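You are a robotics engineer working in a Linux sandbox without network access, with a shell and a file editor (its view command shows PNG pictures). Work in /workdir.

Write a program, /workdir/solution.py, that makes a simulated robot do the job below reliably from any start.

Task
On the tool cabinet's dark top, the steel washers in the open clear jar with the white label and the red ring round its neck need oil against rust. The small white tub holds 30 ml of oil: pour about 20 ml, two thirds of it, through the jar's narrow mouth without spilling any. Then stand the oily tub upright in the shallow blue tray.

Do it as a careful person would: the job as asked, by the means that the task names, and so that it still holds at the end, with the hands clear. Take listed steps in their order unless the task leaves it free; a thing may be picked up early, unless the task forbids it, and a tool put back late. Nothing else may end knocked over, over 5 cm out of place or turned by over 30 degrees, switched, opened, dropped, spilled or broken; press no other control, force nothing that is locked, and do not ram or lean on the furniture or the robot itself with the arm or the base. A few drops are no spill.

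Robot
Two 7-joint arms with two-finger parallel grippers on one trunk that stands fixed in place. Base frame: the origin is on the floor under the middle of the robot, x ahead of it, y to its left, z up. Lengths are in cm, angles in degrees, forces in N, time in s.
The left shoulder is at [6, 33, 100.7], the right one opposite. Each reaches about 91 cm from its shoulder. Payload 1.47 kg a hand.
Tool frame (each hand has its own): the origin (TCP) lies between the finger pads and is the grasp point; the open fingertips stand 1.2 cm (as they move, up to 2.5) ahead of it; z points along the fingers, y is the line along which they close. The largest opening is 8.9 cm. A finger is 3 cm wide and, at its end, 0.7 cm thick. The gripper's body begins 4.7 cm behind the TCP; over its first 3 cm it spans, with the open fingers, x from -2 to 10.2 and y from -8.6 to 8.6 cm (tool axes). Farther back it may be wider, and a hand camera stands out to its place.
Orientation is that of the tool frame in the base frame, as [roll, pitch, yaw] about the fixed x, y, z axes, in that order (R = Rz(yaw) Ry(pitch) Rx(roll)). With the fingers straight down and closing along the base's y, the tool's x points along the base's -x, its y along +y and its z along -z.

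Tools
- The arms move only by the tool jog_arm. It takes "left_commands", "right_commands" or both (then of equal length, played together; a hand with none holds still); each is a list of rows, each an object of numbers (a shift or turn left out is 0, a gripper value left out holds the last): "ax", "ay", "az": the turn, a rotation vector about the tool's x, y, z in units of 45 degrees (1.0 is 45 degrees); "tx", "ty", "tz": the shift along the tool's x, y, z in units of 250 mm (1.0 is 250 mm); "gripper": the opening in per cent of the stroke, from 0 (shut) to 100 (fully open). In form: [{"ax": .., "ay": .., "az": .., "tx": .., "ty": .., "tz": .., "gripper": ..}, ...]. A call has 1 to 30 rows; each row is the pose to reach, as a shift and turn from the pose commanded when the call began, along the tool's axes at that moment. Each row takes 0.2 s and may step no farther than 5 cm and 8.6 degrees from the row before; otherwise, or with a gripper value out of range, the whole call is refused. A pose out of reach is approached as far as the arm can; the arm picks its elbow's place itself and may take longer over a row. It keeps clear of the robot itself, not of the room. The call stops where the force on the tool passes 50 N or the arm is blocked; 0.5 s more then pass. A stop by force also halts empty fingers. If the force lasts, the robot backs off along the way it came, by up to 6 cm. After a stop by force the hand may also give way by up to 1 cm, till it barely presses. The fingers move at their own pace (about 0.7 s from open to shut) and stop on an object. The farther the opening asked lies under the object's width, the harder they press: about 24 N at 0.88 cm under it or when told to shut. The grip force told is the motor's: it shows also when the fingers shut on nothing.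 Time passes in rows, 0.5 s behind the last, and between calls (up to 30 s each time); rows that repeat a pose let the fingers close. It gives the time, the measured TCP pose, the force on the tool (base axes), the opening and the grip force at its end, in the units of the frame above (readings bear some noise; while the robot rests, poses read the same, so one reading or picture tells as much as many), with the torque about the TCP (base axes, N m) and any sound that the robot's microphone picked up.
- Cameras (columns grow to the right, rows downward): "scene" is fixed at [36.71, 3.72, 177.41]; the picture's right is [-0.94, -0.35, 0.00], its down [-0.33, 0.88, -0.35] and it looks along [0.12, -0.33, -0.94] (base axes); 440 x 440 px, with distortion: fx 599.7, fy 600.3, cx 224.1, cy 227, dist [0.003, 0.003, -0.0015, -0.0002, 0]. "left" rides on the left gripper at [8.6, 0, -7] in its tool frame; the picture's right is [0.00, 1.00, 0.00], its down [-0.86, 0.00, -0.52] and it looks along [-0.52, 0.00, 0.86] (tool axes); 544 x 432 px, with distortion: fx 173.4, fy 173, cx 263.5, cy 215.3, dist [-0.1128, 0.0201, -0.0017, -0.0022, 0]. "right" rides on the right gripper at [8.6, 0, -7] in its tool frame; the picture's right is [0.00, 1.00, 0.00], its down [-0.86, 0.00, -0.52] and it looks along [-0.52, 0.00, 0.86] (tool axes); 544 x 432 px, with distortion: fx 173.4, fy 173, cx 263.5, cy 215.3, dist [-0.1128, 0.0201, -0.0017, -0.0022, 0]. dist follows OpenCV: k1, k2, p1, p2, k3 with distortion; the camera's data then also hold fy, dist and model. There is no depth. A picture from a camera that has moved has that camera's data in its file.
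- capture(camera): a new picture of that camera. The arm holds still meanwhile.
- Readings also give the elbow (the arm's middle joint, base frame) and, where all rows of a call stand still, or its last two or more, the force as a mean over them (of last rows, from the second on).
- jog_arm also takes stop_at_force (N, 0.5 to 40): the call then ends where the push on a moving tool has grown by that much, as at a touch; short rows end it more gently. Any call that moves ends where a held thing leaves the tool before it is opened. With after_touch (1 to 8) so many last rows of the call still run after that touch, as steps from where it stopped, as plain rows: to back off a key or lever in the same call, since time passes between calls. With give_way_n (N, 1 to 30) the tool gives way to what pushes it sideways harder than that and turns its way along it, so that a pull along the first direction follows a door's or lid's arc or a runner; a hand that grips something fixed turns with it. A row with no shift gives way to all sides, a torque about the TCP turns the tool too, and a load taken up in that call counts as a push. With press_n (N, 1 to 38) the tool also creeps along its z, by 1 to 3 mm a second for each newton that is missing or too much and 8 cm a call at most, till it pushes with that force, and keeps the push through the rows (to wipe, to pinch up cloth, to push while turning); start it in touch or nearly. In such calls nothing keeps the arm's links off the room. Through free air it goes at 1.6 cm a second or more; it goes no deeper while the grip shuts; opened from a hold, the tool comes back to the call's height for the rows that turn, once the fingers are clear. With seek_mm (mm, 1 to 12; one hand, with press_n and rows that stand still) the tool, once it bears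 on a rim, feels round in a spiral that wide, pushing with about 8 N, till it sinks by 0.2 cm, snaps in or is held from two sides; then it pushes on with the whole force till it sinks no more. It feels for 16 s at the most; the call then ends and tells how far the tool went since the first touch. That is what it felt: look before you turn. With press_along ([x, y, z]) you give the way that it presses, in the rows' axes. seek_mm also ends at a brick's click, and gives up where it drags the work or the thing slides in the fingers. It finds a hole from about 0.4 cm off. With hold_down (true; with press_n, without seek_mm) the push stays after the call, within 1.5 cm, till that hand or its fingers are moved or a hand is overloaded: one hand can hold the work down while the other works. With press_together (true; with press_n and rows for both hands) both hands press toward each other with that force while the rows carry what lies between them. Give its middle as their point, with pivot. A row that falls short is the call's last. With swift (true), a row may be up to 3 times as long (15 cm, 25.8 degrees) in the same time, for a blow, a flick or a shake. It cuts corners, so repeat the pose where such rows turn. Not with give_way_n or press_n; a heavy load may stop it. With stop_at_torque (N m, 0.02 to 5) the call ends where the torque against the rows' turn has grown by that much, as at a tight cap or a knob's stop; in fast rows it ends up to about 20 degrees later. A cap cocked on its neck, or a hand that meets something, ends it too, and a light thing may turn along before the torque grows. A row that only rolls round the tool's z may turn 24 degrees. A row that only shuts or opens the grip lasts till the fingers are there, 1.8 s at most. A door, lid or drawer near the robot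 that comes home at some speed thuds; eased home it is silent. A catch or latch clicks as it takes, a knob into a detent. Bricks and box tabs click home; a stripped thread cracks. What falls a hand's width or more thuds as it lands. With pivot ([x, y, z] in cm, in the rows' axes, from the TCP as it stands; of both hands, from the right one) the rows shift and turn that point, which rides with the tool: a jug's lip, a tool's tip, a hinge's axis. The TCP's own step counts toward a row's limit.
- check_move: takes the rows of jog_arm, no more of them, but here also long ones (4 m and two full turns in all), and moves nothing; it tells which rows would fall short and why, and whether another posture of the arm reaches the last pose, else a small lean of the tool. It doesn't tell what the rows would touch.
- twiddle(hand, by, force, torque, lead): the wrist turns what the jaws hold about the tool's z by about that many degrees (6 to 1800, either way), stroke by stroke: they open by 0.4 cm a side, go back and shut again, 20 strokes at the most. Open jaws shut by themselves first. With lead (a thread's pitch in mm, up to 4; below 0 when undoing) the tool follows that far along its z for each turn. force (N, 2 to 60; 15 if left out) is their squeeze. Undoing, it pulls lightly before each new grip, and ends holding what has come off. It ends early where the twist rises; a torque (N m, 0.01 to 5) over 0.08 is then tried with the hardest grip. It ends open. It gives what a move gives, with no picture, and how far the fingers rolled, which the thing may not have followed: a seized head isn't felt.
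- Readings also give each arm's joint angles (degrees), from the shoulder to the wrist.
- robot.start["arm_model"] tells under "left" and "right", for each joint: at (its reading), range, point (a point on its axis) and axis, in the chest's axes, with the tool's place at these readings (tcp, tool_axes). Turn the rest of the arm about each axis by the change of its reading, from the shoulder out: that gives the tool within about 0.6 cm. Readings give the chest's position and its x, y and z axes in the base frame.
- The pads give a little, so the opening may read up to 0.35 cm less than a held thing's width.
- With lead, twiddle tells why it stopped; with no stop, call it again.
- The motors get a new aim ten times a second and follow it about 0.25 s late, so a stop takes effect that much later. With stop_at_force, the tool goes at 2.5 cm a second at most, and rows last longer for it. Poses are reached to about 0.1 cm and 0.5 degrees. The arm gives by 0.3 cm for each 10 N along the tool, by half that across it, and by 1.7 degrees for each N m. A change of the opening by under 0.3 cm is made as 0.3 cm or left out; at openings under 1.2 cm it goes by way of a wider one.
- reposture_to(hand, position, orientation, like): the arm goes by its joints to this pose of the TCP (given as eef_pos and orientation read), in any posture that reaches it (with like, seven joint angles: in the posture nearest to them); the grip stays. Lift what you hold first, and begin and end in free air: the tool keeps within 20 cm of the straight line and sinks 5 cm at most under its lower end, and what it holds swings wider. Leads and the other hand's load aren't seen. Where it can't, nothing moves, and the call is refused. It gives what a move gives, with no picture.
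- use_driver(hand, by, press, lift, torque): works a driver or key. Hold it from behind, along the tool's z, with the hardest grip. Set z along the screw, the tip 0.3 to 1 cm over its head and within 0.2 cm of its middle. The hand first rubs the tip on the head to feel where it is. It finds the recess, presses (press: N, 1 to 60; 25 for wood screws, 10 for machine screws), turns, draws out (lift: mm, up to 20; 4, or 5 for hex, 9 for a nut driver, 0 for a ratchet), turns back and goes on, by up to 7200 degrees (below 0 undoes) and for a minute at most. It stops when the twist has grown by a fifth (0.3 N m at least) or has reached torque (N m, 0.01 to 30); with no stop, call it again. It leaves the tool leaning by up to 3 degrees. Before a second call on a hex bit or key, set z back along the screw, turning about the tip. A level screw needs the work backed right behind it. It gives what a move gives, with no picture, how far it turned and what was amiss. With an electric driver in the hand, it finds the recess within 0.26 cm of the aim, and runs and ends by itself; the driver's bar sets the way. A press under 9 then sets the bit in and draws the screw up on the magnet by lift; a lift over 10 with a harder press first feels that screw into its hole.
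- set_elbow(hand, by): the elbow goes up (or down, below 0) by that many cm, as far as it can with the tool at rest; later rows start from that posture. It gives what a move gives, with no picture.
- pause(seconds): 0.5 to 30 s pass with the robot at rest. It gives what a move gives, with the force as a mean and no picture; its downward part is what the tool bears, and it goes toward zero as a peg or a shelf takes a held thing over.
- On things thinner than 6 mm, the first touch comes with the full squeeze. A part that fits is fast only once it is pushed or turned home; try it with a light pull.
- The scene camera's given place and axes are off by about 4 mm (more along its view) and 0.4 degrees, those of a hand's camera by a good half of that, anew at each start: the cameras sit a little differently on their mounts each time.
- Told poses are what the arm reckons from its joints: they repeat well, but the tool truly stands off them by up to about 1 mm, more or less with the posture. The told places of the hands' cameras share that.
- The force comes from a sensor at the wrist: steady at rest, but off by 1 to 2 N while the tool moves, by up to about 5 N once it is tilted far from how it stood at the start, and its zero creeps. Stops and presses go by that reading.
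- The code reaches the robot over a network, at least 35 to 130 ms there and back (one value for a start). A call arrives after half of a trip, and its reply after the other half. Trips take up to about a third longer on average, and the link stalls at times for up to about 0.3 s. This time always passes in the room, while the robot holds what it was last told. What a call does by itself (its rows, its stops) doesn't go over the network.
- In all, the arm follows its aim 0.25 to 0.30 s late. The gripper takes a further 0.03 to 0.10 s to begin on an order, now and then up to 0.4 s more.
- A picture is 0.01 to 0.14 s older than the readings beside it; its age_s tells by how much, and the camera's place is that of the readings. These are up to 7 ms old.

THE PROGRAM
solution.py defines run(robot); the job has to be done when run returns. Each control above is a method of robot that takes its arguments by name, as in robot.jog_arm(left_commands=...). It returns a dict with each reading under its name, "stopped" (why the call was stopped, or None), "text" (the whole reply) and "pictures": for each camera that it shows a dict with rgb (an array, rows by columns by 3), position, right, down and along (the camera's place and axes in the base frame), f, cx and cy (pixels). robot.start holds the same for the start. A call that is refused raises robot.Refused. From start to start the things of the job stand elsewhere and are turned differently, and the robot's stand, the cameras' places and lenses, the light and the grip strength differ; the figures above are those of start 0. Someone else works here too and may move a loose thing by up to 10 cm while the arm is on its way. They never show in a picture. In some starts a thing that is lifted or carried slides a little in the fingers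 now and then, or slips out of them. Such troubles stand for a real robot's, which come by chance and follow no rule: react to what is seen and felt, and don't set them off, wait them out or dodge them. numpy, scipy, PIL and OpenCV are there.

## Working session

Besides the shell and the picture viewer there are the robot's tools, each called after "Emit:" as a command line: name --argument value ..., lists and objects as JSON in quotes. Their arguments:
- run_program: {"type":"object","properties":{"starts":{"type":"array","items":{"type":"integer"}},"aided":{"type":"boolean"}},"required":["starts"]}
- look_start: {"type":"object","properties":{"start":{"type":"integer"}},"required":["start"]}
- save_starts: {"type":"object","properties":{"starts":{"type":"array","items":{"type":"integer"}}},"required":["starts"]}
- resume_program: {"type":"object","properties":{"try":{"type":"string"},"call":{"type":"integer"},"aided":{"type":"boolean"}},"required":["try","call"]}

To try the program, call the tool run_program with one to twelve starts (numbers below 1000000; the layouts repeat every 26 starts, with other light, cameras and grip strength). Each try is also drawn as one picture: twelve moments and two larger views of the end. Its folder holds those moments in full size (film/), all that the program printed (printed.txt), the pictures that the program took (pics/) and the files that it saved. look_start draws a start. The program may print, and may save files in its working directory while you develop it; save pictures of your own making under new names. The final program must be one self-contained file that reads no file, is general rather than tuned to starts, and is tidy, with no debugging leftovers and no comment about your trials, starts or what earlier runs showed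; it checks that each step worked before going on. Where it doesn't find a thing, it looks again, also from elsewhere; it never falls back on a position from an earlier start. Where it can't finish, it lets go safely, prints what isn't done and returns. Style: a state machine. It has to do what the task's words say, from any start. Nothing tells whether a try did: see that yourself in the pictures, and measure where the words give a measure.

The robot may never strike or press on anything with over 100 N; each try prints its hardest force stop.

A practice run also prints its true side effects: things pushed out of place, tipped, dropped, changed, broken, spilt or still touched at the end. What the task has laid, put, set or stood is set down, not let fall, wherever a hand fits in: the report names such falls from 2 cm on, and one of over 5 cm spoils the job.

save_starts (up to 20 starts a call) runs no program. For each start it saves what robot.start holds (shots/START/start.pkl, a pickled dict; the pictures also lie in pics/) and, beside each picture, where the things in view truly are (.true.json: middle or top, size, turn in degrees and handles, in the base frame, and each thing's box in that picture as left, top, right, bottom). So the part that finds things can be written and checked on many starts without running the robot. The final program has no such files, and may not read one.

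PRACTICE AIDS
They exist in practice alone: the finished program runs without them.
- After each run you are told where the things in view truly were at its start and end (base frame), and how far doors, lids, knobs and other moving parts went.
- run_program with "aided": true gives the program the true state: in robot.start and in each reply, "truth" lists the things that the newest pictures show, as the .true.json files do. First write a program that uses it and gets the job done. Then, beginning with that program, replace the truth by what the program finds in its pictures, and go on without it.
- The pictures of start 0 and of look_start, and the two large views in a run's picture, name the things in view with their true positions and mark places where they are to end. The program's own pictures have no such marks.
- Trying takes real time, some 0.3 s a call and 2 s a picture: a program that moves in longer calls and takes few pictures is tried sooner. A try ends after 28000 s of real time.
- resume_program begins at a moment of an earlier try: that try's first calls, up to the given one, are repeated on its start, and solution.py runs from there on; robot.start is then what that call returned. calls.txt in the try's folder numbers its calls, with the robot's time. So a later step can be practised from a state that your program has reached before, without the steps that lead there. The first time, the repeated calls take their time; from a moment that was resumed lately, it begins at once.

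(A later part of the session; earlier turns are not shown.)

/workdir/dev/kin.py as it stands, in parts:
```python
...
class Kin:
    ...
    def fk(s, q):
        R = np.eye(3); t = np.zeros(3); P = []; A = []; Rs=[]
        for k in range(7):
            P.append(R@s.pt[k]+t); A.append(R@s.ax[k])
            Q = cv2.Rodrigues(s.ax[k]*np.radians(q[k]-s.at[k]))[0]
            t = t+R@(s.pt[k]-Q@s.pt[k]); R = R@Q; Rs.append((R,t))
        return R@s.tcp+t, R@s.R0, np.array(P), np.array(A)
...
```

View /workdir/pics/a.png

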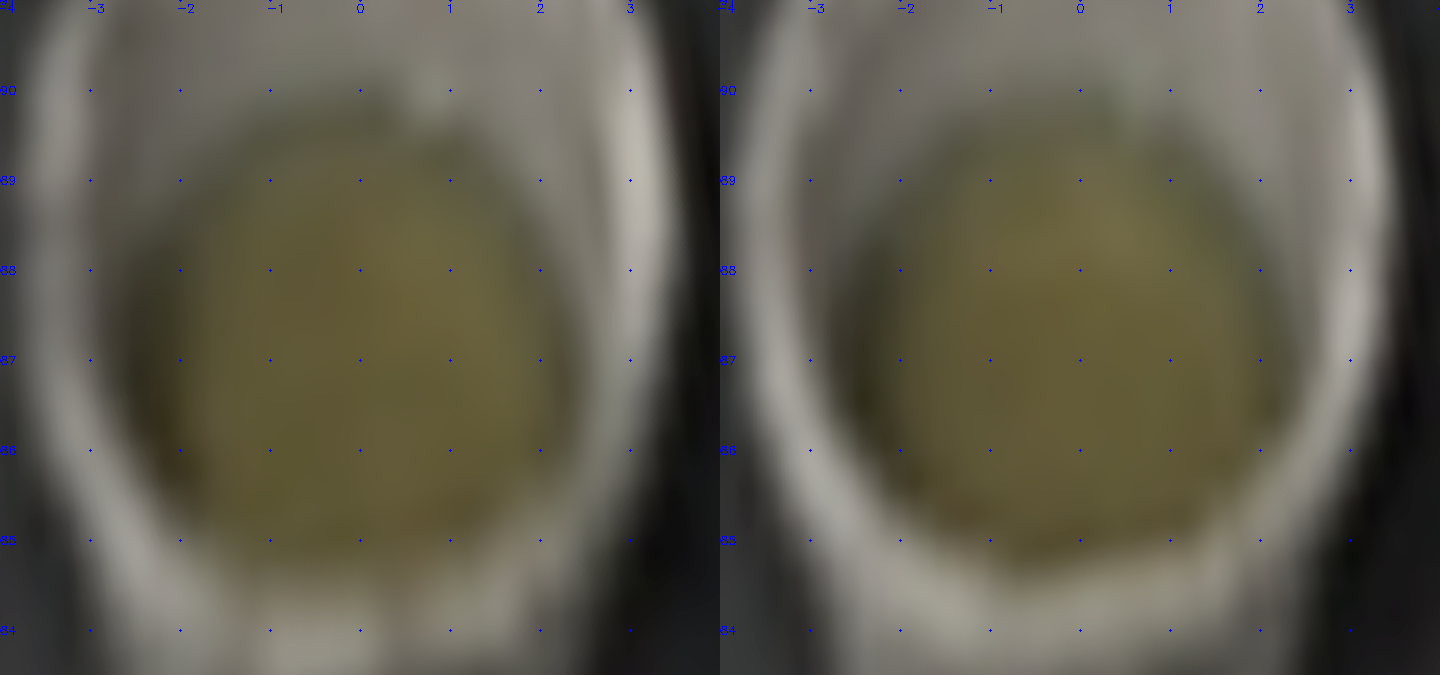

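View /workdir/pics/b.png

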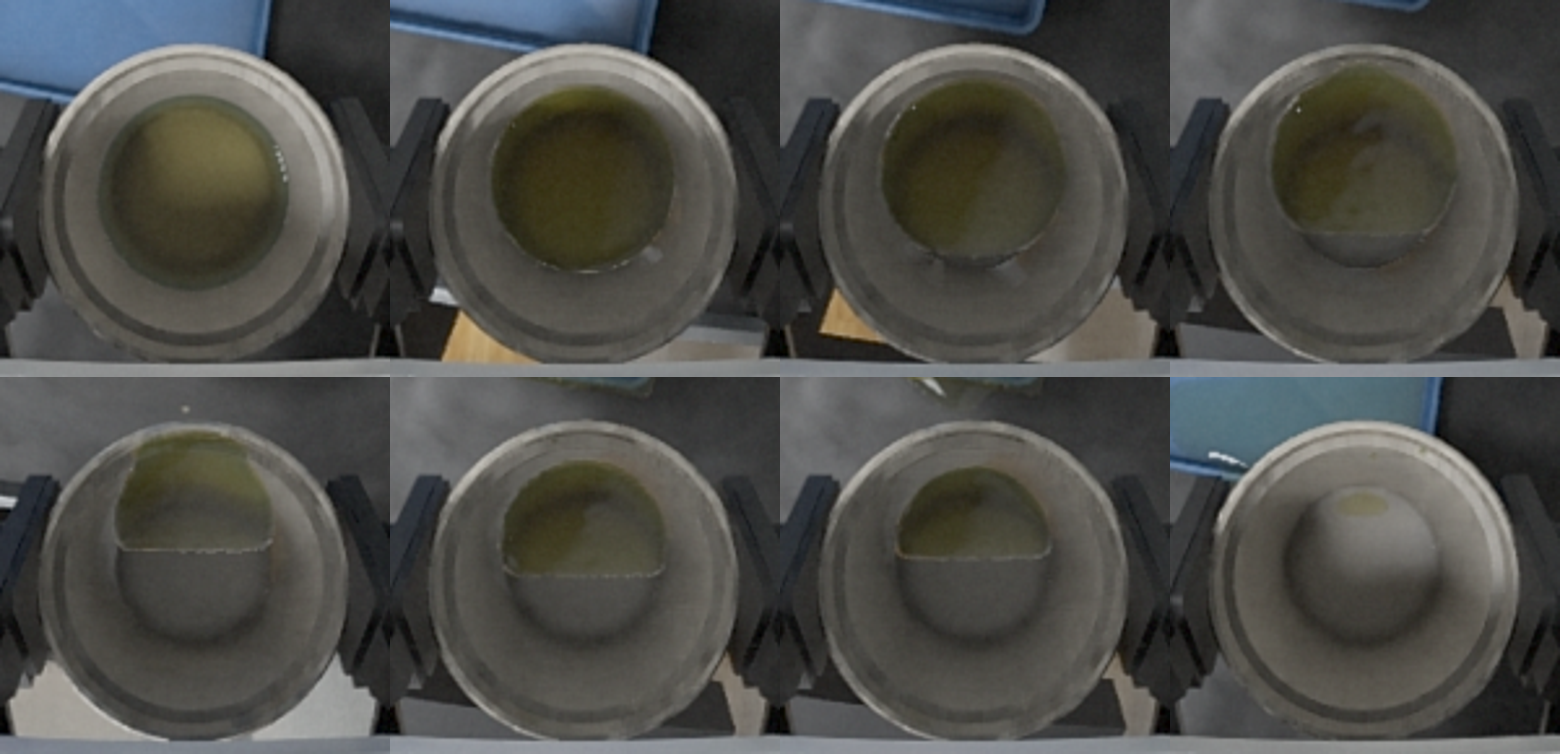

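```bash
cd /workdir; python3 -c "
import sys,json; sys.path.insert(0,'dev')
from kin import *
np.set_printoptions(precision=1,suppress=True,linewidth=170)
st=pickle.load(open('shots/19/start.pkl','rb')); K=Kin(st)
def pts(q):
    p,R,P,A=K.fk(np.array(q)); E,W=P[3],P[4]
    F=W-A[4]*34.25
    return np.array([(E-8.5*A[3])[1],(E+(F-E)*.6+A[4]*6-8.5*A[3])[1],(F+A[4]*10-8.5*A[3])[1],(F+A[4]*22-8.5*A[5])[1],(W-8.5*A[5])[1]])
print('blocked')
for q in [[32.7,-17.2,-20.1,142.4,45.7,20.1,-68.8],[36.6,-28.9,-1.0,97.3,-2.7,109.2,-145.3],[29.5,-29.1,3.1,98.4,-0.9,107.9,-148.3],[29.4,-32.1,2.2,108.8,-3.4,97.0,-149.5],[24.9,-32.0,3.9,113.8,-2.7,90.9,-152.2]]: print(pts(q))
print('free')
for q in [[15.8,-7.9,-9.1,140.4,27.2,3.0,-30.4],[5.5,-19.7,2.0,106.5,0.5,93.3,-82.5],[-13.8,-36.9,22.6,130.6,16.8,59.3,-7.8]]: print(pts(q))
lid={}
for s in range(40):
    for c in ['scene','left','right']:
        for t in json.load(open(f'shots/{s}/pics/000_{c}.true.json'))['things']:
            if t['name']=='jar lid': lid[s%26]=t['centre'][:2]
for s in range(40):
    st=pickle.load(open(f'shots/{s}/start.pkl','rb'))
    q=np.array(st['right_joint angles']); q1=np.array([-13.8,-36.9,22.6,130.6,16.8,59.3,-7.8])
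    path=np.array([pts(q+(q1-q)*t).min() for t in np.linspace(0,1,11)])
    if pts(q).min()<-43 or path.min()<path[0]-.1: print(s,lid.get(s%26),pts(q),path)
"

```

```text
blocked
[-44.9 -43.1 -42.  -36.9 -33.9]
[-45.7 -43.5 -42.  -35.6 -29. ]
[-44.7 -42.4 -40.9 -34.9 -28.7]
[-45.6 -43.  -41.3 -35.2 -28.9]
[-44.8 -42.2 -40.4 -34.7 -28.9]
free
[-41.9 -41.  -40.4 -38.5 -37.3]
[-41.7 -40.9 -40.4 -38.8 -37.3]
[-36.  -34.6 -33.6 -33.2 -32.5]
0 [61.0, 2.0] [-26.5 -26.1 -25.9 -31.  -35.1] [-35.1 -35.3 -35.3 -35.3 -35.1 -34.9 -34.6 -34.1 -33.7 -34.9 -36. ]
1 [66.0, -3.0] [-49.9 -48.8 -48.  -43.1 -37.9] [-49.9 -48.9 -47.7 -46.5 -45.1 -43.7 -42.2 -40.7 -39.1 -37.6 -36. ]
2 None [-44.8 -42.8 -41.5 -35.3 -28.9] [-44.8 -44.4 -44.  -43.3 -42.6 -41.8 -40.8 -39.7 -38.6 -37.3 -36. ]
3 [66.0, 2.0] [-23.3 -23.3 -23.2 -29.2 -34.1] [-34.1 -34.3 -34.5 -34.6 -34.6 -34.5 -34.3 -34.  -33.6 -34.8 -36. ]
4 [71.0, 2.0] [-44.7 -43.2 -42.2 -37.7 -33. ] [-44.7 -44.3 -43.8 -43.2 -42.4 -41.6 -40.7 -39.6 -38.5 -37.3 -36. ]
5 [71.0, -3.0] [-23.4 -23.5 -23.6 -30.  -35.2] [-35.2 -35.5 -35.7 -35.8 -35.7 -35.5 -35.1 -34.6 -34.  -34.8 -36. ]
7 None [-49.8 -47.8 -46.5 -40.5 -34.2] [-49.8 -48.9 -47.9 -46.7 -45.4 -44.  -42.5 -41.  -39.3 -37.7 -36. ]
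8 [61.0, 2.0] [-44.4 -42.7 -41.6 -37.7 -33.8] [-44.4 -43.7 -42.9 -42.2 -41.4 -40.5 -39.7 -38.8 -37.9 -36.9 -36. ]
9 [66.0, 2.0] [-44.8 -43.7 -42.9 -39.3 -35.5] [-44.8 -44.2 -43.5 -42.7 -41.9 -41.1 -40.1 -39.2 -38.2 -37.1 -36. ]
10 [61.0, 2.0] [-44.7 -43.4 -42.6 -38.4 -34.1] [-44.7 -44.2 -43.7 -43.  -42.2 -41.4 -40.5 -39.4 -38.4 -37.2 -36. ]
11 [61.0, -3.0] [-49.9 -47.9 -46.7 -39.7 -32.3] [-49.9 -49.1 -48.2 -47.1 -45.8 -44.4 -42.8 -41.2 -39.5 -37.8 -36. ]
12 [66.0, 2.0] [-26.4 -26.2 -26.  -31.8 -36.5] [-36.5 -36.7 -36.7 -36.7 -36.4 -36.  -35.5 -34.9 -34.1 -34.9 -36. ]
13 [66.0, 2.0] [-44.5 -43.2 -42.2 -38.7 -35. ] [-44.5 -43.8 -43.1 -42.3 -41.5 -40.6 -39.7 -38.8 -37.9 -37.  -36. ]
14 [61.0, 2.0] [-44.2 -42.3 -41.  -36.6 -32.1] [-44.2 -43.6 -43.  -42.3 -41.6 -40.8 -39.9 -39.  -38.1 -37.1 -36. ]
15 None [-44.4 -42.3 -41.  -35.9 -30.7] [-44.4 -44.  -43.5 -42.8 -42.1 -41.3 -40.4 -39.4 -38.4 -37.2 -36. ]
16 [61.0, 2.0] [-44.8 -42.9 -41.7 -35.4 -28.9] [-44.8 -44.6 -44.2 -43.6 -42.9 -42.1 -41.1 -40.  -38.8 -37.4 -36. ]
18 None [-44.6 -43.1 -42.1 -37.7 -33.2] [-44.6 -44.1 -43.6 -42.9 -42.2 -41.3 -40.4 -39.4 -38.4 -37.2 -36. ]
19 None [-44.7 -43.2 -42.2 -37.7 -33.2] [-44.7 -44.2 -43.6 -43.  -42.2 -41.4 -40.4 -39.4 -38.4 -37.2 -36. ]
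20 [66.0, -3.0] [-27.6 -29.6 -30.9 -39.1 -46.8] [-46.8 -45.5 -44.  -42.6 -41.1 -39.6 -38.1 -36.7 -35.2 -34.7 -36. ]
21 [66.0, -3.0] [-49.6 -48.3 -47.4 -42.3 -36.8] [-49.6 -48.7 -47.6 -46.4 -45.1 -43.7 -42.3 -40.8 -39.2 -37.6 -36. ]
22 [61.0, 2.0] [-44.8 -43.6 -42.8 -37.7 -32.4] [-44.8 -44.9 -44.7 -44.4 -43.8 -43.  -42.  -40.8 -39.4 -37.8 -36. ]
23 None [-23.9 -23.9 -23.8 -29.7 -34.5] [-34.5 -34.7 -34.9 -34.9 -34.9 -34.8 -34.5 -34.1 -33.7 -34.8 -36. ]
24 None [-24.5 -24.4 -24.3 -30.1 -34.7] [-34.7 -34.9 -35.1 -35.1 -35.  -34.9 -34.6 -34.2 -33.7 -34.8 -36. ]
25 None [-44.8 -43.5 -42.7 -39.  -35.3] [-44.8 -44.1 -43.4 -42.6 -41.8 -40.9 -40.  -39.  -38.1 -37.  -36. ]
28 None [-44.9 -43.7 -42.9 -38.9 -34.7] [-44.9 -44.4 -43.8 -43.1 -42.3 -41.5 -40.5 -39.5 -38.4 -37.2 -36. ]
30 [71.0, 2.0] [-44.5 -42.7 -41.5 -37.4 -33.2] [-44.5 -43.8 -43.1 -42.3 -41.5 -40.6 -39.8 -38.9 -37.9 -37.  -36. ]
31 [71.0, -3.0] [-49.8 -47.9 -46.7 -40.  -32.9] [-49.8 -48.9 -47.8 -46.6 -45.3 -43.9 -42.4 -40.8 -39.2 -37.6 -36. ]
32 None [-22.2 -22.5 -22.7 -29.7 -35.5] [-35.5 -35.8 -36.1 -36.1 -36.1 -35.8 -35.4 -34.9 -34.2 -34.7 -36. ]
33 None [-49.  -47.1 -45.8 -39.9 -33.8] [-49.  -48.3 -47.3 -46.3 -45.1 -43.8 -42.4 -40.9 -39.3 -37.7 -36. ]
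34 [61.0, 2.0] [-44.6 -43.  -41.9 -36.8 -31.7] [-44.6 -44.  -43.2 -42.5 -41.7 -40.8 -39.9 -39.  -38.  -37.  -36. ]
35 [66.0, 2.0] [-27.8 -27.4 -27.2 -32.4 -36.5] [-36.5 -36.6 -36.6 -36.4 -36.1 -35.7 -35.2 -34.6 -33.9 -34.9 -36. ]
36 [61.0, 2.0] [-23.9 -23.7 -23.6 -29.  -33.3] [-33.3 -33.5 -33.7 -33.8 -33.9 -33.8 -33.7 -33.6 -33.6 -34.8 -36. ]
37 [61.0, -3.0] [-49.8 -48.9 -48.4 -43.2 -37.3] [-49.8 -49.3 -48.6 -47.6 -46.4 -45.1 -43.5 -41.8 -39.9 -38.  -36. ]
38 [66.0, 2.0] [-44.7 -43.6 -42.9 -39.1 -35.3] [-44.7 -44.2 -43.5 -42.8 -42.  -41.1 -40.2 -39.3 -38.2 -37.1 -36. ]
39 [66.0, 2.0] [-44.7 -42.9 -41.6 -35.6 -29.4] [-44.7 -44.4 -43.9 -43.3 -42.6 -41.7 -40.8 -39.7 -38.6 -37.3 -36. ]
```

```bash
cd /workdir; ls; ls dev; cat dev/base.py; cat dev/kin.py; cat dev/rect.py; cat dev/mont.py
```

```text
dev
pics
runs
shots
solution.py
start0
summ.py
base.py
exp1.py
exp2.py
exp3.py
exp4.py
exp5.py
kin.py
mont.py
rect.py
import numpy as np, cv2, pickle
from scipy.spatial.transform import Rotation as Rot

def tool_axes(heading, lean):
    """fingers point along heading, leaning `lean` degrees from straight down; camera on top/ahead"""
    h, l = np.radians(heading), np.radians(lean)
    d = np.array([np.cos(h), np.sin(h), 0.]); up = np.array([0, 0, 1.])
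    z = d*np.sin(l) - up*np.cos(l)
    x = d*np.cos(l) + up*np.sin(l)
    return np.column_stack([x, np.cross(z, x), z])

class Arm:
    def __init__(s, robot, side):
        s.robot, s.side, s.r = robot, side, robot.start
    @property
    def p(s): return np.array(s.r[s.side+'_eef_pos'])
    @property
    def R(s): return Rot.from_euler('xyz', s.r[s.side+'_orientation'], degrees=True).as_matrix()
    def play(s, poses, grip=None, **kw):
        for i in range(0, len(poses), 30):
            p0, R0 = s.p, s.R
            rows = []
            for p, R in poses[i:i+30]:
                t = R0.T@(p-p0)/25; a = Rot.from_matrix(R0.T@R).as_rotvec(degrees=True)/45
                row = dict(zip(['tx','ty','tz','ax','ay','az'], map(float, [*t, *a])))
                if grip is not None: row['gripper'] = grip
                rows.append(row)
            s.r = s.robot.jog_arm(**{s.side+'_commands': rows}, **kw)
            if s.r['stopped']: print('STOP', s.r['stopped']); break
        return s.r
    def go(s, p, R, step=3., turn=6., **kw):
        p = np.array(p, float); p0, R0 = s.p, s.R
        rv = Rot.from_matrix(R0.T@R).as_rotvec(degrees=True)
        n = int(max(1, np.ceil(np.linalg.norm(p-p0)/step), np.ceil(np.linalg.norm(rv)/turn)))
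        return s.play([(p0+(p-p0)*k/n, R0@Rot.from_rotvec(rv*k/n, degrees=True).as_matrix()) for k in range(1, n+1)], **kw)
    def grip(s, g):
        s.r = s.robot.jog_arm(**{s.side+'_commands': [{'gripper': g}]}); return s.r

def under(heading, lean):
    return tool_axes(heading, lean)@np.diag([-1., -1, 1])

class Cam:
    def __init__(s, pic):
        s.rgb = pic['rgb']; s.p = np.array(pic['position'], float)
        A = np.column_stack([pic['right'], pic['down'], pic['along']]); u, _, v = np.linalg.svd(A); s.R = u@v
        s.K = np.array([[pic['f'], 0, pic['cx']], [0, pic.get('fy', pic['f']), pic['cy']], [0, 0, 1.]])
        s.d = np.array(pic.get('dist', np.zeros(5)), float)
    def px(s, P):
        q = (np.asarray(P, float)-s.p)@s.R
        x, y = q[..., 0]/q[..., 2], q[..., 1]/q[..., 2]
        k1, k2, p1, p2, k3 = s.d; r2 = x*x+y*y; g = 1+r2*(k1+r2*(k2+r2*k3))
        return np.stack([s.K[0,0]*(x*g+2*p1*x*y+p2*(r2+2*x*x))+s.K[0,2], s.K[1,1]*(y*g+p1*(r2+2*y*y)+2*p2*x*y)+s.K[1,2]], -1)
    def ray(s, uv):
        uv = np.asarray(uv, float)
        n = cv2.undistortPointsIter(uv.reshape(-1,1,2), s.K, s.d, None, None, (3, 40, 1e-9)).reshape(uv.shape)
        v = np.concatenate([n, np.ones(n.shape[:-1]+(1,))], -1)@s.R.T
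        return v/np.linalg.norm(v, axis=-1, keepdims=True)
    def on(s, uv, z):
        v = s.ray(uv); return s.p+v*((z-s.p[2])/v[..., 2:3])
    def at(s, P, img=None):
        uv = s.px(P).astype(np.float32)
        return cv2.remap(s.rgb if img is None else img, uv[..., 0], uv[..., 1], cv2.INTER_CUBIC)
import sys; sys.path.insert(0,'/workdir/dev')
from base import *
class Kin:
    def __init__(s, start, side='right'):
        m = start['arm_model'][side]; c = np.array(start['chest position'])
        s.at = np.array(m['at']); s.lim = np.array(m['range']); s.pt = np.array(m['point'])+c
        s.ax = np.array(m['axis']); s.ax /= np.linalg.norm(s.ax, axis=1, keepdims=True)
        s.tcp = np.array(m['tcp'])+c; u,_,v = np.linalg.svd(np.array(m['tool_axes']).T); s.R0 = u@v
    def fk(s, q):
        R = np.eye(3); t = np.zeros(3); P = []; A = []; Rs=[]
        for k in range(7):
            P.append(R@s.pt[k]+t); A.append(R@s.ax[k])
            Q = cv2.Rodrigues(s.ax[k]*np.radians(q[k]-s.at[k]))[0]
            t = t+R@(s.pt[k]-Q@s.pt[k]); R = R@Q; Rs.append((R,t))
        return R@s.tcp+t, R@s.R0, np.array(P), np.array(A)
    def step(s, q, p, R, W=np.ones(7), it=8, lam=1e-3):
        for _ in range(it):
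            p1, R1, P, A = s.fk(q)
            e = np.r_[(p-p1)/100, .2*cv2.Rodrigues(R@R1.T)[0].ravel()]
            if np.linalg.norm(e) < 1e-4: break
            J = np.vstack([np.cross(A, p1-P).T/100, .2*A.T])
            q = q+np.degrees(W*(J.T@np.linalg.solve((J*W)@J.T+lam**2*np.eye(6), e)))
        return q
    def line(s, q, p, R, n=40, **k):
        p0, R0 = s.fk(q)[:2]; rv = cv2.Rodrigues(R0.T@R)[0].ravel()
        for i in range(1, n+1): q = s.step(q, p0+(p-p0)*i/n, R0@cv2.Rodrigues(rv*i/n)[0], **k)
        return q
import sys; sys.path.insert(0,'/workdir/dev')
from base import *
from mont import mont
def side(pic, c, x0,x1,z0,z1, s=60, grid=True, gam=.8, n=None):
    cam=Cam(pic); c=np.array(c,float)
    v=c[:2]-cam.p[:2]; v/=np.linalg.norm(v); e=np.array([v[1],-v[0],0]) if n is None else np.array(n)
    X,Z=np.meshgrid(np.arange(x0,x1,1/s),np.arange(z1,z0,-1/s))
    P=np.array([c[0],c[1],0])+X[...,None]*e+Z[...,None]*np.array([0,0,1.])
    im=(255*(cam.at(P)/255.)**gam).astype(np.uint8).copy()
    if grid:
        for x in range(int(np.ceil(x0)),int(x1)+1):
            for z in range(int(np.ceil(z0)),int(z1)+1):
                cv2.circle(im,(int((x-x0)*s),int((z1-z)*s)),1,(0,0,255),-1)
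            cv2.putText(im,str(x),(int((x-x0)*s)-4,12),0,.4,(0,0,255))
        for z in range(int(np.ceil(z0)),int(z1)+1): cv2.putText(im,str(z),(0,int((z1-z)*s)+4),0,.4,(0,0,255))
    return im
def top(pic,x0,x1,y0,y1,z,s=8,gam=.8,grid=10):
    cam=Cam(pic)
    Y,X=np.meshgrid(np.arange(y1,y0,-1/s),np.arange(x1,x0,-1/s))
    im=(255*(cam.at(np.dstack([X,Y,np.full_like(X,z)]))/255.)**gam).astype(np.uint8).copy()
    if grid:
        for x in range(int(np.ceil(x0/grid)*grid),int(x1)+1,grid):
            cv2.putText(im,str(x),(0,int((x1-x)*s)+4),0,.4,(255,0,255))
            for y in range(int(np.ceil(y0/grid)*grid),int(y1)+1,grid):
                cv2.circle(im,(int((y1-y)*s),int((x1-x)*s)),1,(255,0,255),-1); cv2.putText(im,str(y),(int((y1-y)*s)-8,12),0,.4,(255,0,255))
    return im
import sys
from PIL import Image
def mont(files,out,cols,crop=None,scale=1):
    ims=[Image.open(f).convert('RGB') if isinstance(f,str) else Image.fromarray(f) for f in files]
    if crop: ims=[i.crop(crop) for i in ims]
    if scale!=1: ims=[i.resize((int(i.width*scale),int(i.height*scale)),Image.BICUBIC) for i in ims]
    w=max(i.width for i in ims);h=max(i.height for i in ims)
    o=Image.new('RGB',(w*cols,h*((len(ims)+cols-1)//cols)))
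    for k,i in enumerate(ims): o.paste(i,(w*(k%cols),h*(k//cols)))
    o.save(out)
```

```bash
cd /workdir; cat dev/exp1.py; cat dev/exp4.py; cat dev/summ.py 2>/dev/null || cat summ.py; ls runs; cat shots/0/pics/*scene*.true.json | head -120
```

```text
def run(robot):
    a = Arm(robot, 'right')
    jar = np.array([58.1, -5.6])
    h = 25
    R = tool_axes(h, 45)
    d = np.array([np.cos(np.radians(h)), np.sin(np.radians(h)), 0]); up = np.array([0,0,1.])
    lip_tool = R.T@(d*3.4+up*1.5)
    log = []
    def shot(tag):
        r = robot.capture(camera='right'); r['tag'] = tag; r['cam'] = 'right'; r['ra'] = a.r; log.append(r)
    def pose(th, dz):
        Rt = tool_axes(h, 45-th)
        lip = np.array([jar[0], jar[1], 94.3+dz])+d*FWD
        return lip-Rt@lip_tool, Rt
    a.go(*pose(30, 4.5), turn=2)
    a.go(*pose(40, DZ+.4), turn=1); a.go(*pose(40, DZ+.4), turn=1); shot('40')
    a.play([pose(t, DZ+.4*max(0, (46-t)/6)) for t in np.arange(40+RATE, END+1e-6, RATE)]); shot('end'); print(a.r['right_force'])
    robot.pause(seconds=HOLD); shot('hold')
    a.play([pose(t, DZ+.4*max(0, (46-t)/6)) for t in np.arange(END-2, 39, -2)]); robot.pause(seconds=1); shot('b40')
    a.go(*pose(30, 4.5), turn=2); robot.pause(seconds=2); shot('b30')
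    a.go(*pose(0, 7), turn=2); robot.pause(seconds=3); shot('b0')
    pickle.dump(log, open('log.pkl', 'wb'))

def run(robot):
    a = Arm(robot, 'right')
    jar = np.array([64., -11.])
    jar = np.array([59., -14.])
    h = 25
    R = tool_axes(h, 45)
    d = np.array([np.cos(np.radians(h)), np.sin(np.radians(h)), 0]); up = np.array([0,0,1.])
    lip_tool = R.T@(d*3.4+up*1.5)
    log = []
    def shot(tag, c='right'):
        r = robot.capture(camera=c); r['tag'] = tag; r['cam'] = c; r['ra'] = a.r; log.append(r)
    def pose(th, dz):
        Rt = tool_axes(h, 45-th)
        lip = np.array([jar[0], jar[1], 94.3+dz])
        return lip-Rt@lip_tool, Rt
    a.go(*pose(0, 7), step=1.5); robot.pause(seconds=2); shot('0'); shot('0', 'left')
    a.go(*pose(35, 3), turn=2); robot.pause(seconds=3); shot('35')
    a.go(*pose(40, 3), turn=1)
    a.play([pose(t, 2.8) for t in np.arange(41, END+.01, 1)]); shot('end'); shot('end', 'left')
    robot.pause(seconds=4); shot('hold'); shot('hold', 'left')
    a.go(*pose(35, 3), turn=2); robot.pause(seconds=3); shot('b35')
    a.go(*pose(0, 7), turn=2); robot.pause(seconds=3); shot('b0'); shot('b0', 'left'); shot('b0', 'scene')
    pickle.dump(log, open('log.pkl', 'wb'))
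import pickle,json,sys,numpy as np
from PIL import Image
for s in range(40):
    d=pickle.load(open(f'shots/{s}/start.pkl','rb'))
    th={}
    for c in ['scene','left','right']:
        for t in json.load(open(f'shots/{s}/pics/000_{c}.true.json'))['things']:
            th.setdefault(t['name'],t)
    f=lambda n:(th[n]['centre'],th[n]['size'],th[n]['yaw']) if n in th else None
    print(s,'tub',f('tub'),'jar',f('washer jar'),'tray',f('parts tray'))
    print('     ',[ (n,th[n]['centre']) for n in th if n not in('tub','washer jar','parts tray','washer')], 'L',d['left_eef_pos'],'R',d['right_eef_pos'], 'cam',d['pictures']['scene']['position'])
for k in range(0,36,12):
    im=Image.new('RGB',(440*4,440*3))
    for i in range(12):
        d=pickle.load(open(f'shots/{k+i}/start.pkl','rb'))
        im.paste(Image.fromarray(d['pictures']['scene']['rgb']),(440*(i%4),440*(i//4)))
    im.save(f'pics/m{k}.png')
003_start19
004_start19
005_start19
006_start19
007_start19
008_start19
009_start19
010_start19
011_start19
012_start19
013_start19
014_start19
015_start19
016_start19
017_start16
{"time_s": 0.0, "things": [{"name": "tub", "centre": [57.0, -33.5, 87.2], "size": [7.0, 6.7, 4.5], "yaw": 166.0, "tilt": 0, "foot_top_z": [85.0, 89.5], "box": [168, 156, 211, 200]}, {"name": "washer jar", "centre": [49.9, -22.6, 89.6], "size": [6.0, 6.0, 9.3], "yaw": 68.0, "tilt": 0, "foot_top_z": [85.0, 94.3], "box": [186, 225, 225, 275]}, {"name": "parts tray", "centre": [62.0, -11.3, 85.9], "size": [15.0, 11.0, 1.8], "yaw": -82.0, "tilt": 0, "foot_top_z": [85.0, 86.8], "box": [61, 243, 154, 348]}, {"name": "spray bottle trigger", "centre": [69.5, -30.5, 107.5], "handles": [[69.2, -29.9, 107.0]], "moves": "turns", "axis": [-0.94, -0.34, 0.0], "pivot": [69.6, -30.9, 109.8], "now": -0.0, "shut_open":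 [0.0, 20.0], "box": [83, 101, 97, 120]}, {"name": "washer", "centre": [48.8, -22.8, 85.5], "size": [1.6, 1.5, 0.2], "yaw": 68.0, "tilt": 0, "foot_top_z": [85.4, 85.6], "box": [208, 253, 218, 263]}, {"name": "washer", "centre": [50.3, -21.5, 85.5], "size": [1.6, 1.5, 0.2], "yaw": 68.0, "tilt": 0, "foot_top_z": [85.4, 85.6], "box": [198, 257, 207, 267]}, {"name": "washer", "centre": [50.6, -23.5, 85.5], "size": [1.6, 1.5, 0.2], "yaw": 68.0, "tilt": 0, "foot_top_z": [85.4, 85.6], "box": [199, 246, 209, 255]}, {"name": "jar lid", "centre": [61.0, 2.0, 85.7], "size": [5.1, 5.1, 1.5], "yaw": -90.0, "tilt": 0, "foot_top_z": [85.0, 86.5], "box": [61, 359, 97, 396]}]}
```

```bash
cd /workdir; python summ.py | cut -c1-330 | head -54
```

```text
0 tub ([57.0, -33.5, 87.2], [7.0, 6.7, 4.5], 166.0) jar ([49.9, -22.6, 89.6], [6.0, 6.0, 9.3], 68.0) tray ([62.0, -11.3, 85.9], [15.0, 11.0, 1.8], -82.0)
      [('spray bottle trigger', [69.5, -30.5, 107.5]), ('jar lid', [61.0, 2.0, 85.7])] L [31.95, -2.33, 115.37] R [35.0, -30.19, 125.21] cam [ 36.71   3.72 177.41]
1 tub ([62.9, -37.1, 87.2], [7.0, 6.7, 4.5], 133.0) jar ([55.8, -9.3, 89.6], [6.0, 6.0, 9.3], -77.0) tray ([69.1, -21.0, 85.9], [15.0, 11.0, 1.8], -90.0)
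      [('jar lid', [66.0, -3.0, 85.7])] L [39.18, -0.56, 115.37] R [28.45, -26.84, 123.4] cam [ 71.16 -32.35 181.81]
2 tub ([67.0, -36.1, 87.2], [7.0, 6.7, 4.5], 8.0) jar ([57.0, -2.3, 89.6], [6.0, 6.0, 9.3], 83.0) tray ([76.5, -15.1, 85.9], [15.0, 11.0, 1.8], -23.0)
      [] L [31.18, 7.45, 123.86] R [26.74, -17.64, 126.48] cam [ 80.17 -29.59 185.89]
3 tub ([61.6, -25.4, 87.2], [7.0, 6.7, 4.5], -6.0) jar ([57.8, -13.2, 89.6], [6.0, 6.0, 9.3], 172.0) tray ([76.4, -16.6, 85.9], [15.0, 11.0, 1.8], -178.0)
      [('jar lid', [66.0, 2.0, 85.7])] L [31.94, 2.57, 115.42] R [35.65, -29.54, 119.06] cam [ 70.91  -2.7  185.27]
4 tub ([67.5, -35.5, 87.2], [7.0, 6.7, 4.5], 93.0) jar ([61.0, -7.5, 89.6], [6.0, 6.0, 9.3], 101.0) tray ([74.2, -14.5, 85.9], [15.0, 11.0, 1.8], -5.0)
      [] L [31.97, 2.22, 115.4] R [32.23, -22.16, 125.07] cam [ 76.7  -20.23 183.44]
5 tub ([64.0, -36.0, 87.2], [7.0, 6.7, 4.5], 18.0) jar ([60.3, -20.4, 89.6], [6.0, 6.0, 9.3], 16.0) tray ([77.6, -25.3, 85.9], [15.0, 11.0, 1.8], 1.0)
      [('jar lid', [71.0, -3.0, 85.7])] L [39.06, -2.42, 115.41] R [34.04, -31.33, 121.97] cam [ 87.25 -24.24 181.9 ]
6 tub ([55.7, -43.0, 87.2], [7.0, 6.7, 4.5], -141.0) jar ([55.5, -17.9, 89.6], [6.0, 6.0, 9.3], 143.0) tray ([70.1, -18.5, 85.9], [15.0, 11.0, 1.8], 52.0)
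      [('spray bottle trigger', [75.5, -35.5, 107.5])] L [31.98, 2.2, 115.37] R [35.57, -37.94, 125.37] cam [ 65.71 -15.62 186.73]
7 tub ([61.7, -22.9, 87.2], [7.0, 6.7, 4.5], -108.0) jar ([62.2, -12.2, 89.6], [6.0, 6.0, 9.3], -160.0) tray ([74.6, -22.1, 85.9], [15.0, 11.0, 1.8], -103.0)
      [] L [31.88, 3.74, 115.41] R [31.7, -23.0, 117.66] cam [ 64.61 -21.73 188.5 ]
8 tub ([52.3, -29.3, 87.2], [7.0, 6.7, 4.5], 16.0) jar ([52.6, -3.4, 89.6], [6.0, 6.0, 9.3], -90.0) tray ([65.8, -16.9, 85.9], [15.0, 11.0, 1.8], -98.0)
      [('jar lid', [61.0, 2.0, 85.7]), ('supply amps knob', [73.8, 8.9, 91.0]), ('spray bottle trigger', [69.0, -30.5, 107.5]), ('supply volts knob', [73.8, 15.1, 91.0]), ('supply power switch', [74.7, 16.8, 87.5]), ('bench power supply', [81.9, 12.0, 92.3])] L [49.47, 2.35, 120.63] R [31.52, -23.26, 119.0] cam [ 39.74 -19.99 18
9 tub ([66.9, -37.8, 87.2], [7.0, 6.7, 4.5], -24.0) jar ([66.7, -27.8, 89.6], [6.0, 6.0, 9.3], 108.0) tray ([65.4, -12.8, 85.9], [15.0, 11.0, 1.8], -112.0)
      [('jar lid', [66.0, 2.0, 85.7])] L [39.06, -2.22, 115.43] R [30.09, -24.99, 125.04] cam [ 53.87 -14.59 185.63]
10 tub ([50.1, -22.6, 87.2], [7.0, 6.7, 4.5], 19.0) jar ([63.1, -18.0, 89.6], [6.0, 6.0, 9.3], -19.0) tray ([75.7, -6.3, 85.9], [15.0, 11.0, 1.8], 94.0)
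      [] L [31.55, 5.64, 122.97] R [31.42, -23.37, 125.33] cam [ 71.81 -21.41 184.73]
11 tub ([61.1, -41.2, 87.2], [7.0, 6.7, 4.5], 169.0) jar ([52.5, -14.1, 89.6], [6.0, 6.0, 9.3], -6.0) tray ([69.6, -17.5, 85.9], [15.0, 11.0, 1.8], 105.0)
      [] L [39.08, 0.87, 128.31] R [24.32, -20.85, 124.85] cam [ 47.26 -35.82 185.04]
12 tub ([61.4, -36.6, 87.2], [7.0, 6.7, 4.5], 106.0) jar ([71.6, -16.2, 89.6], [6.0, 6.0, 9.3], 76.0) tray ([83.9, -10.2, 85.9], [15.0, 11.0, 1.8], 104.0)
      [('jar lid', [66.0, 2.0, 85.7])] L [31.97, 2.81, 115.38] R [33.14, -32.3, 126.97] cam [ 82.22 -29.6  186.72]
13 tub ([69.1, -30.2, 87.2], [7.0, 6.7, 4.5], -106.0) jar ([65.2, -19.6, 89.6], [6.0, 6.0, 9.3], 22.0) tray ([81.9, -13.4, 85.9], [15.0, 11.0, 1.8], 90.0)
      [] L [31.75, 4.13, 115.42] R [30.44, -24.56, 121.5] cam [ 59.35  13.82 182.91]
14 tub ([59.5, -37.5, 87.2], [7.0, 6.7, 4.5], 27.0) jar ([54.1, -5.8, 89.6], [6.0, 6.0, 9.3], -88.0) tray ([72.0, -7.1, 85.9], [15.0, 11.0, 1.8], -78.0)
      [('jar lid', [61.0, 2.0, 85.7]), ('spray bottle trigger', [75.8, -27.4, 107.5])] L [38.72, 6.09, 122.52] R [32.85, -21.32, 119.47] cam [ 40.29 -31.16 185.24]
15 tub ([55.8, -21.9, 87.2], [7.0, 6.7, 4.5], 1.0) jar ([59.6, 11.1, 89.6], [6.0, 6.0, 9.3], 119.0) tray ([78.1, -5.6, 85.9], [15.0, 11.0, 1.8], -115.0)
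      [] L [37.83, 9.91, 123.02] R [33.75, -19.77, 119.73] cam [ 71.37 -32.89 182.47]
16 tub ([50.6, -21.4, 87.2], [7.0, 6.7, 4.5], -81.0) jar ([50.1, 9.6, 89.6], [6.0, 6.0, 9.3], -35.0) tray ([64.1, -16.0, 85.9], [15.0, 11.0, 1.8], -90.0)
      [('jar lid', [61.0, 2.0, 85.7])] L [37.63, 10.99, 121.81] R [26.8, -17.58, 127.46] cam [ 63.92  -2.1  185.89]
17 tub ([57.9, -43.1, 87.2], [7.0, 6.7, 4.5], 132.0) jar ([52.6, -5.7, 89.6], [6.0, 6.0, 9.3], -13.0) tray ([77.3, -11.3, 85.9], [15.0, 11.0, 1.8], -78.0)
      [('spray bottle trigger', [72.2, -35.5, 107.5]), ('jar lid', [61.0, -3.0, 85.7]), ('spray bottle', [73.4, -39.0, 98.5]), ('supply amps knob', [73.8, 3.9, 91.0]), ('supply volts knob', [73.8, 10.1, 91.0])] L [38.69, 6.06, 117.84] R [36.4, -36.72, 118.44] cam [ 78.98  -6.93 187.91]
18 tub ([63.7, -23.0, 87.2], [7.0, 6.7, 4.5], -77.0) jar ([61.8, -9.3, 89.6], [6.0, 6.0, 9.3], 168.0) tray ([86.4, -8.2, 85.9], [15.0, 11.0, 1.8], -16.0)
      [] L [38.56, 6.55, 118.02] R [32.12, -22.37, 124.27] cam [ 58.15   8.99 188.19]
19 tub ([59.9, -29.5, 87.2], [7.0, 6.7, 4.5], -151.0) jar ([58.1, -5.6, 89.6], [6.0, 6.0, 9.3], 81.0) tray ([71.7, -11.7, 85.9], [15.0, 11.0, 1.8], -91.0)
      [] L [31.29, 6.72, 123.41] R [32.17, -22.34, 123.51] cam [ 77.93 -12.55 183.46]
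20 tub ([61.1, -39.7, 87.2], [7.0, 6.7, 4.5], -47.0) jar ([57.1, -19.8, 89.6], [6.0, 6.0, 9.3], -112.0) tray ([69.1, -21.0, 85.9], [15.0, 11.0, 1.8], -90.0)
      [('spray bottle trigger', [73.9, -35.5, 107.5]), ('jar lid', [66.0, -3.0, 85.7])] L [31.93, -2.43, 115.45] R [37.28, -45.36, 119.56] cam [ 76.37 -42.4  177.79]
21 tub ([56.5, -13.1, 87.2], [7.0, 6.7, 4.5], -88.0) jar ([57.0, 2.1, 89.6], [6.0, 6.0, 9.3], -162.0) tray ([63.4, -31.0, 85.9], [15.0, 11.0, 1.8], 167.0)
      [('jar lid', [66.0, -3.0, 85.7])] L [38.27, 8.28, 118.03] R [29.52, -25.75, 122.7] cam [ 35.55 -22.17 188.51]
22 tub ([59.1, -36.5, 87.2], [7.0, 6.7, 4.5], -149.0) jar ([51.3, 11.6, 89.6], [6.0, 6.0, 9.3], 56.0) tray ([62.2, -10.1, 85.9], [15.0, 11.0, 1.8], -171.0)
      [('jar lid', [61.0, 2.0, 85.7]), ('spray bottle trigger', [68.6, -30.5, 107.5])] L [38.44, 7.19, 118.97] R [32.9, -21.23, 128.07] cam [ 32.75 -23.39 190.17]
23 tub ([59.5, -33.4, 87.2], [7.0, 6.7, 4.5], 128.0) jar ([61.2, -20.8, 89.6], [6.0, 6.0, 9.3], 81.0) tray ([73.2, -13.7, 85.9], [15.0, 11.0, 1.8], 85.0)
      [('spray bottle trigger', [77.0, -30.5, 107.5])] L [38.75, 5.49, 122.46] R [35.31, -29.9, 120.91] cam [ 81.41  -5.91 180.21]
24 tub ([62.4, -25.0, 87.2], [7.0, 6.7, 4.5], 4.0) jar ([63.4, -11.5, 89.6], [6.0, 6.0, 9.3], 87.0) tray ([73.8, -16.0, 85.9], [15.0, 11.0, 1.8], -90.0)
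      [] L [31.94, 2.81, 115.37] R [35.13, -30.18, 122.1] cam [ 79.67  -5.08 181.26]
25 tub ([65.0, -29.2, 87.2], [7.0, 6.7, 4.5], -12.0) jar ([57.7, 4.8, 89.6], [6.0, 6.0, 9.3], -25.0) tray ([72.1, -14.2, 85.9], [15.0, 11.0, 1.8], -84.0)
      [] L [30.72, 9.16, 126.96] R [30.39, -24.73, 123.26] cam [ 63.22  -4.5  188.73]
26 tub ([57.0, -33.5, 87.2], [7.0, 6.7, 4.5], 166.0) jar ([49.9, -22.6, 89.6], [6.0, 6.0, 9.3], 68.0) tray ([62.0, -11.3, 85.9], [15.0, 11.0, 1.8], -82.0)
      [('spray bottle trigger', [69.5, -30.5, 107.5])] L [39.12, 1.77, 127.95] R [32.97, -32.4, 122.94] cam [ 56.93  -8.25 181.37]
```

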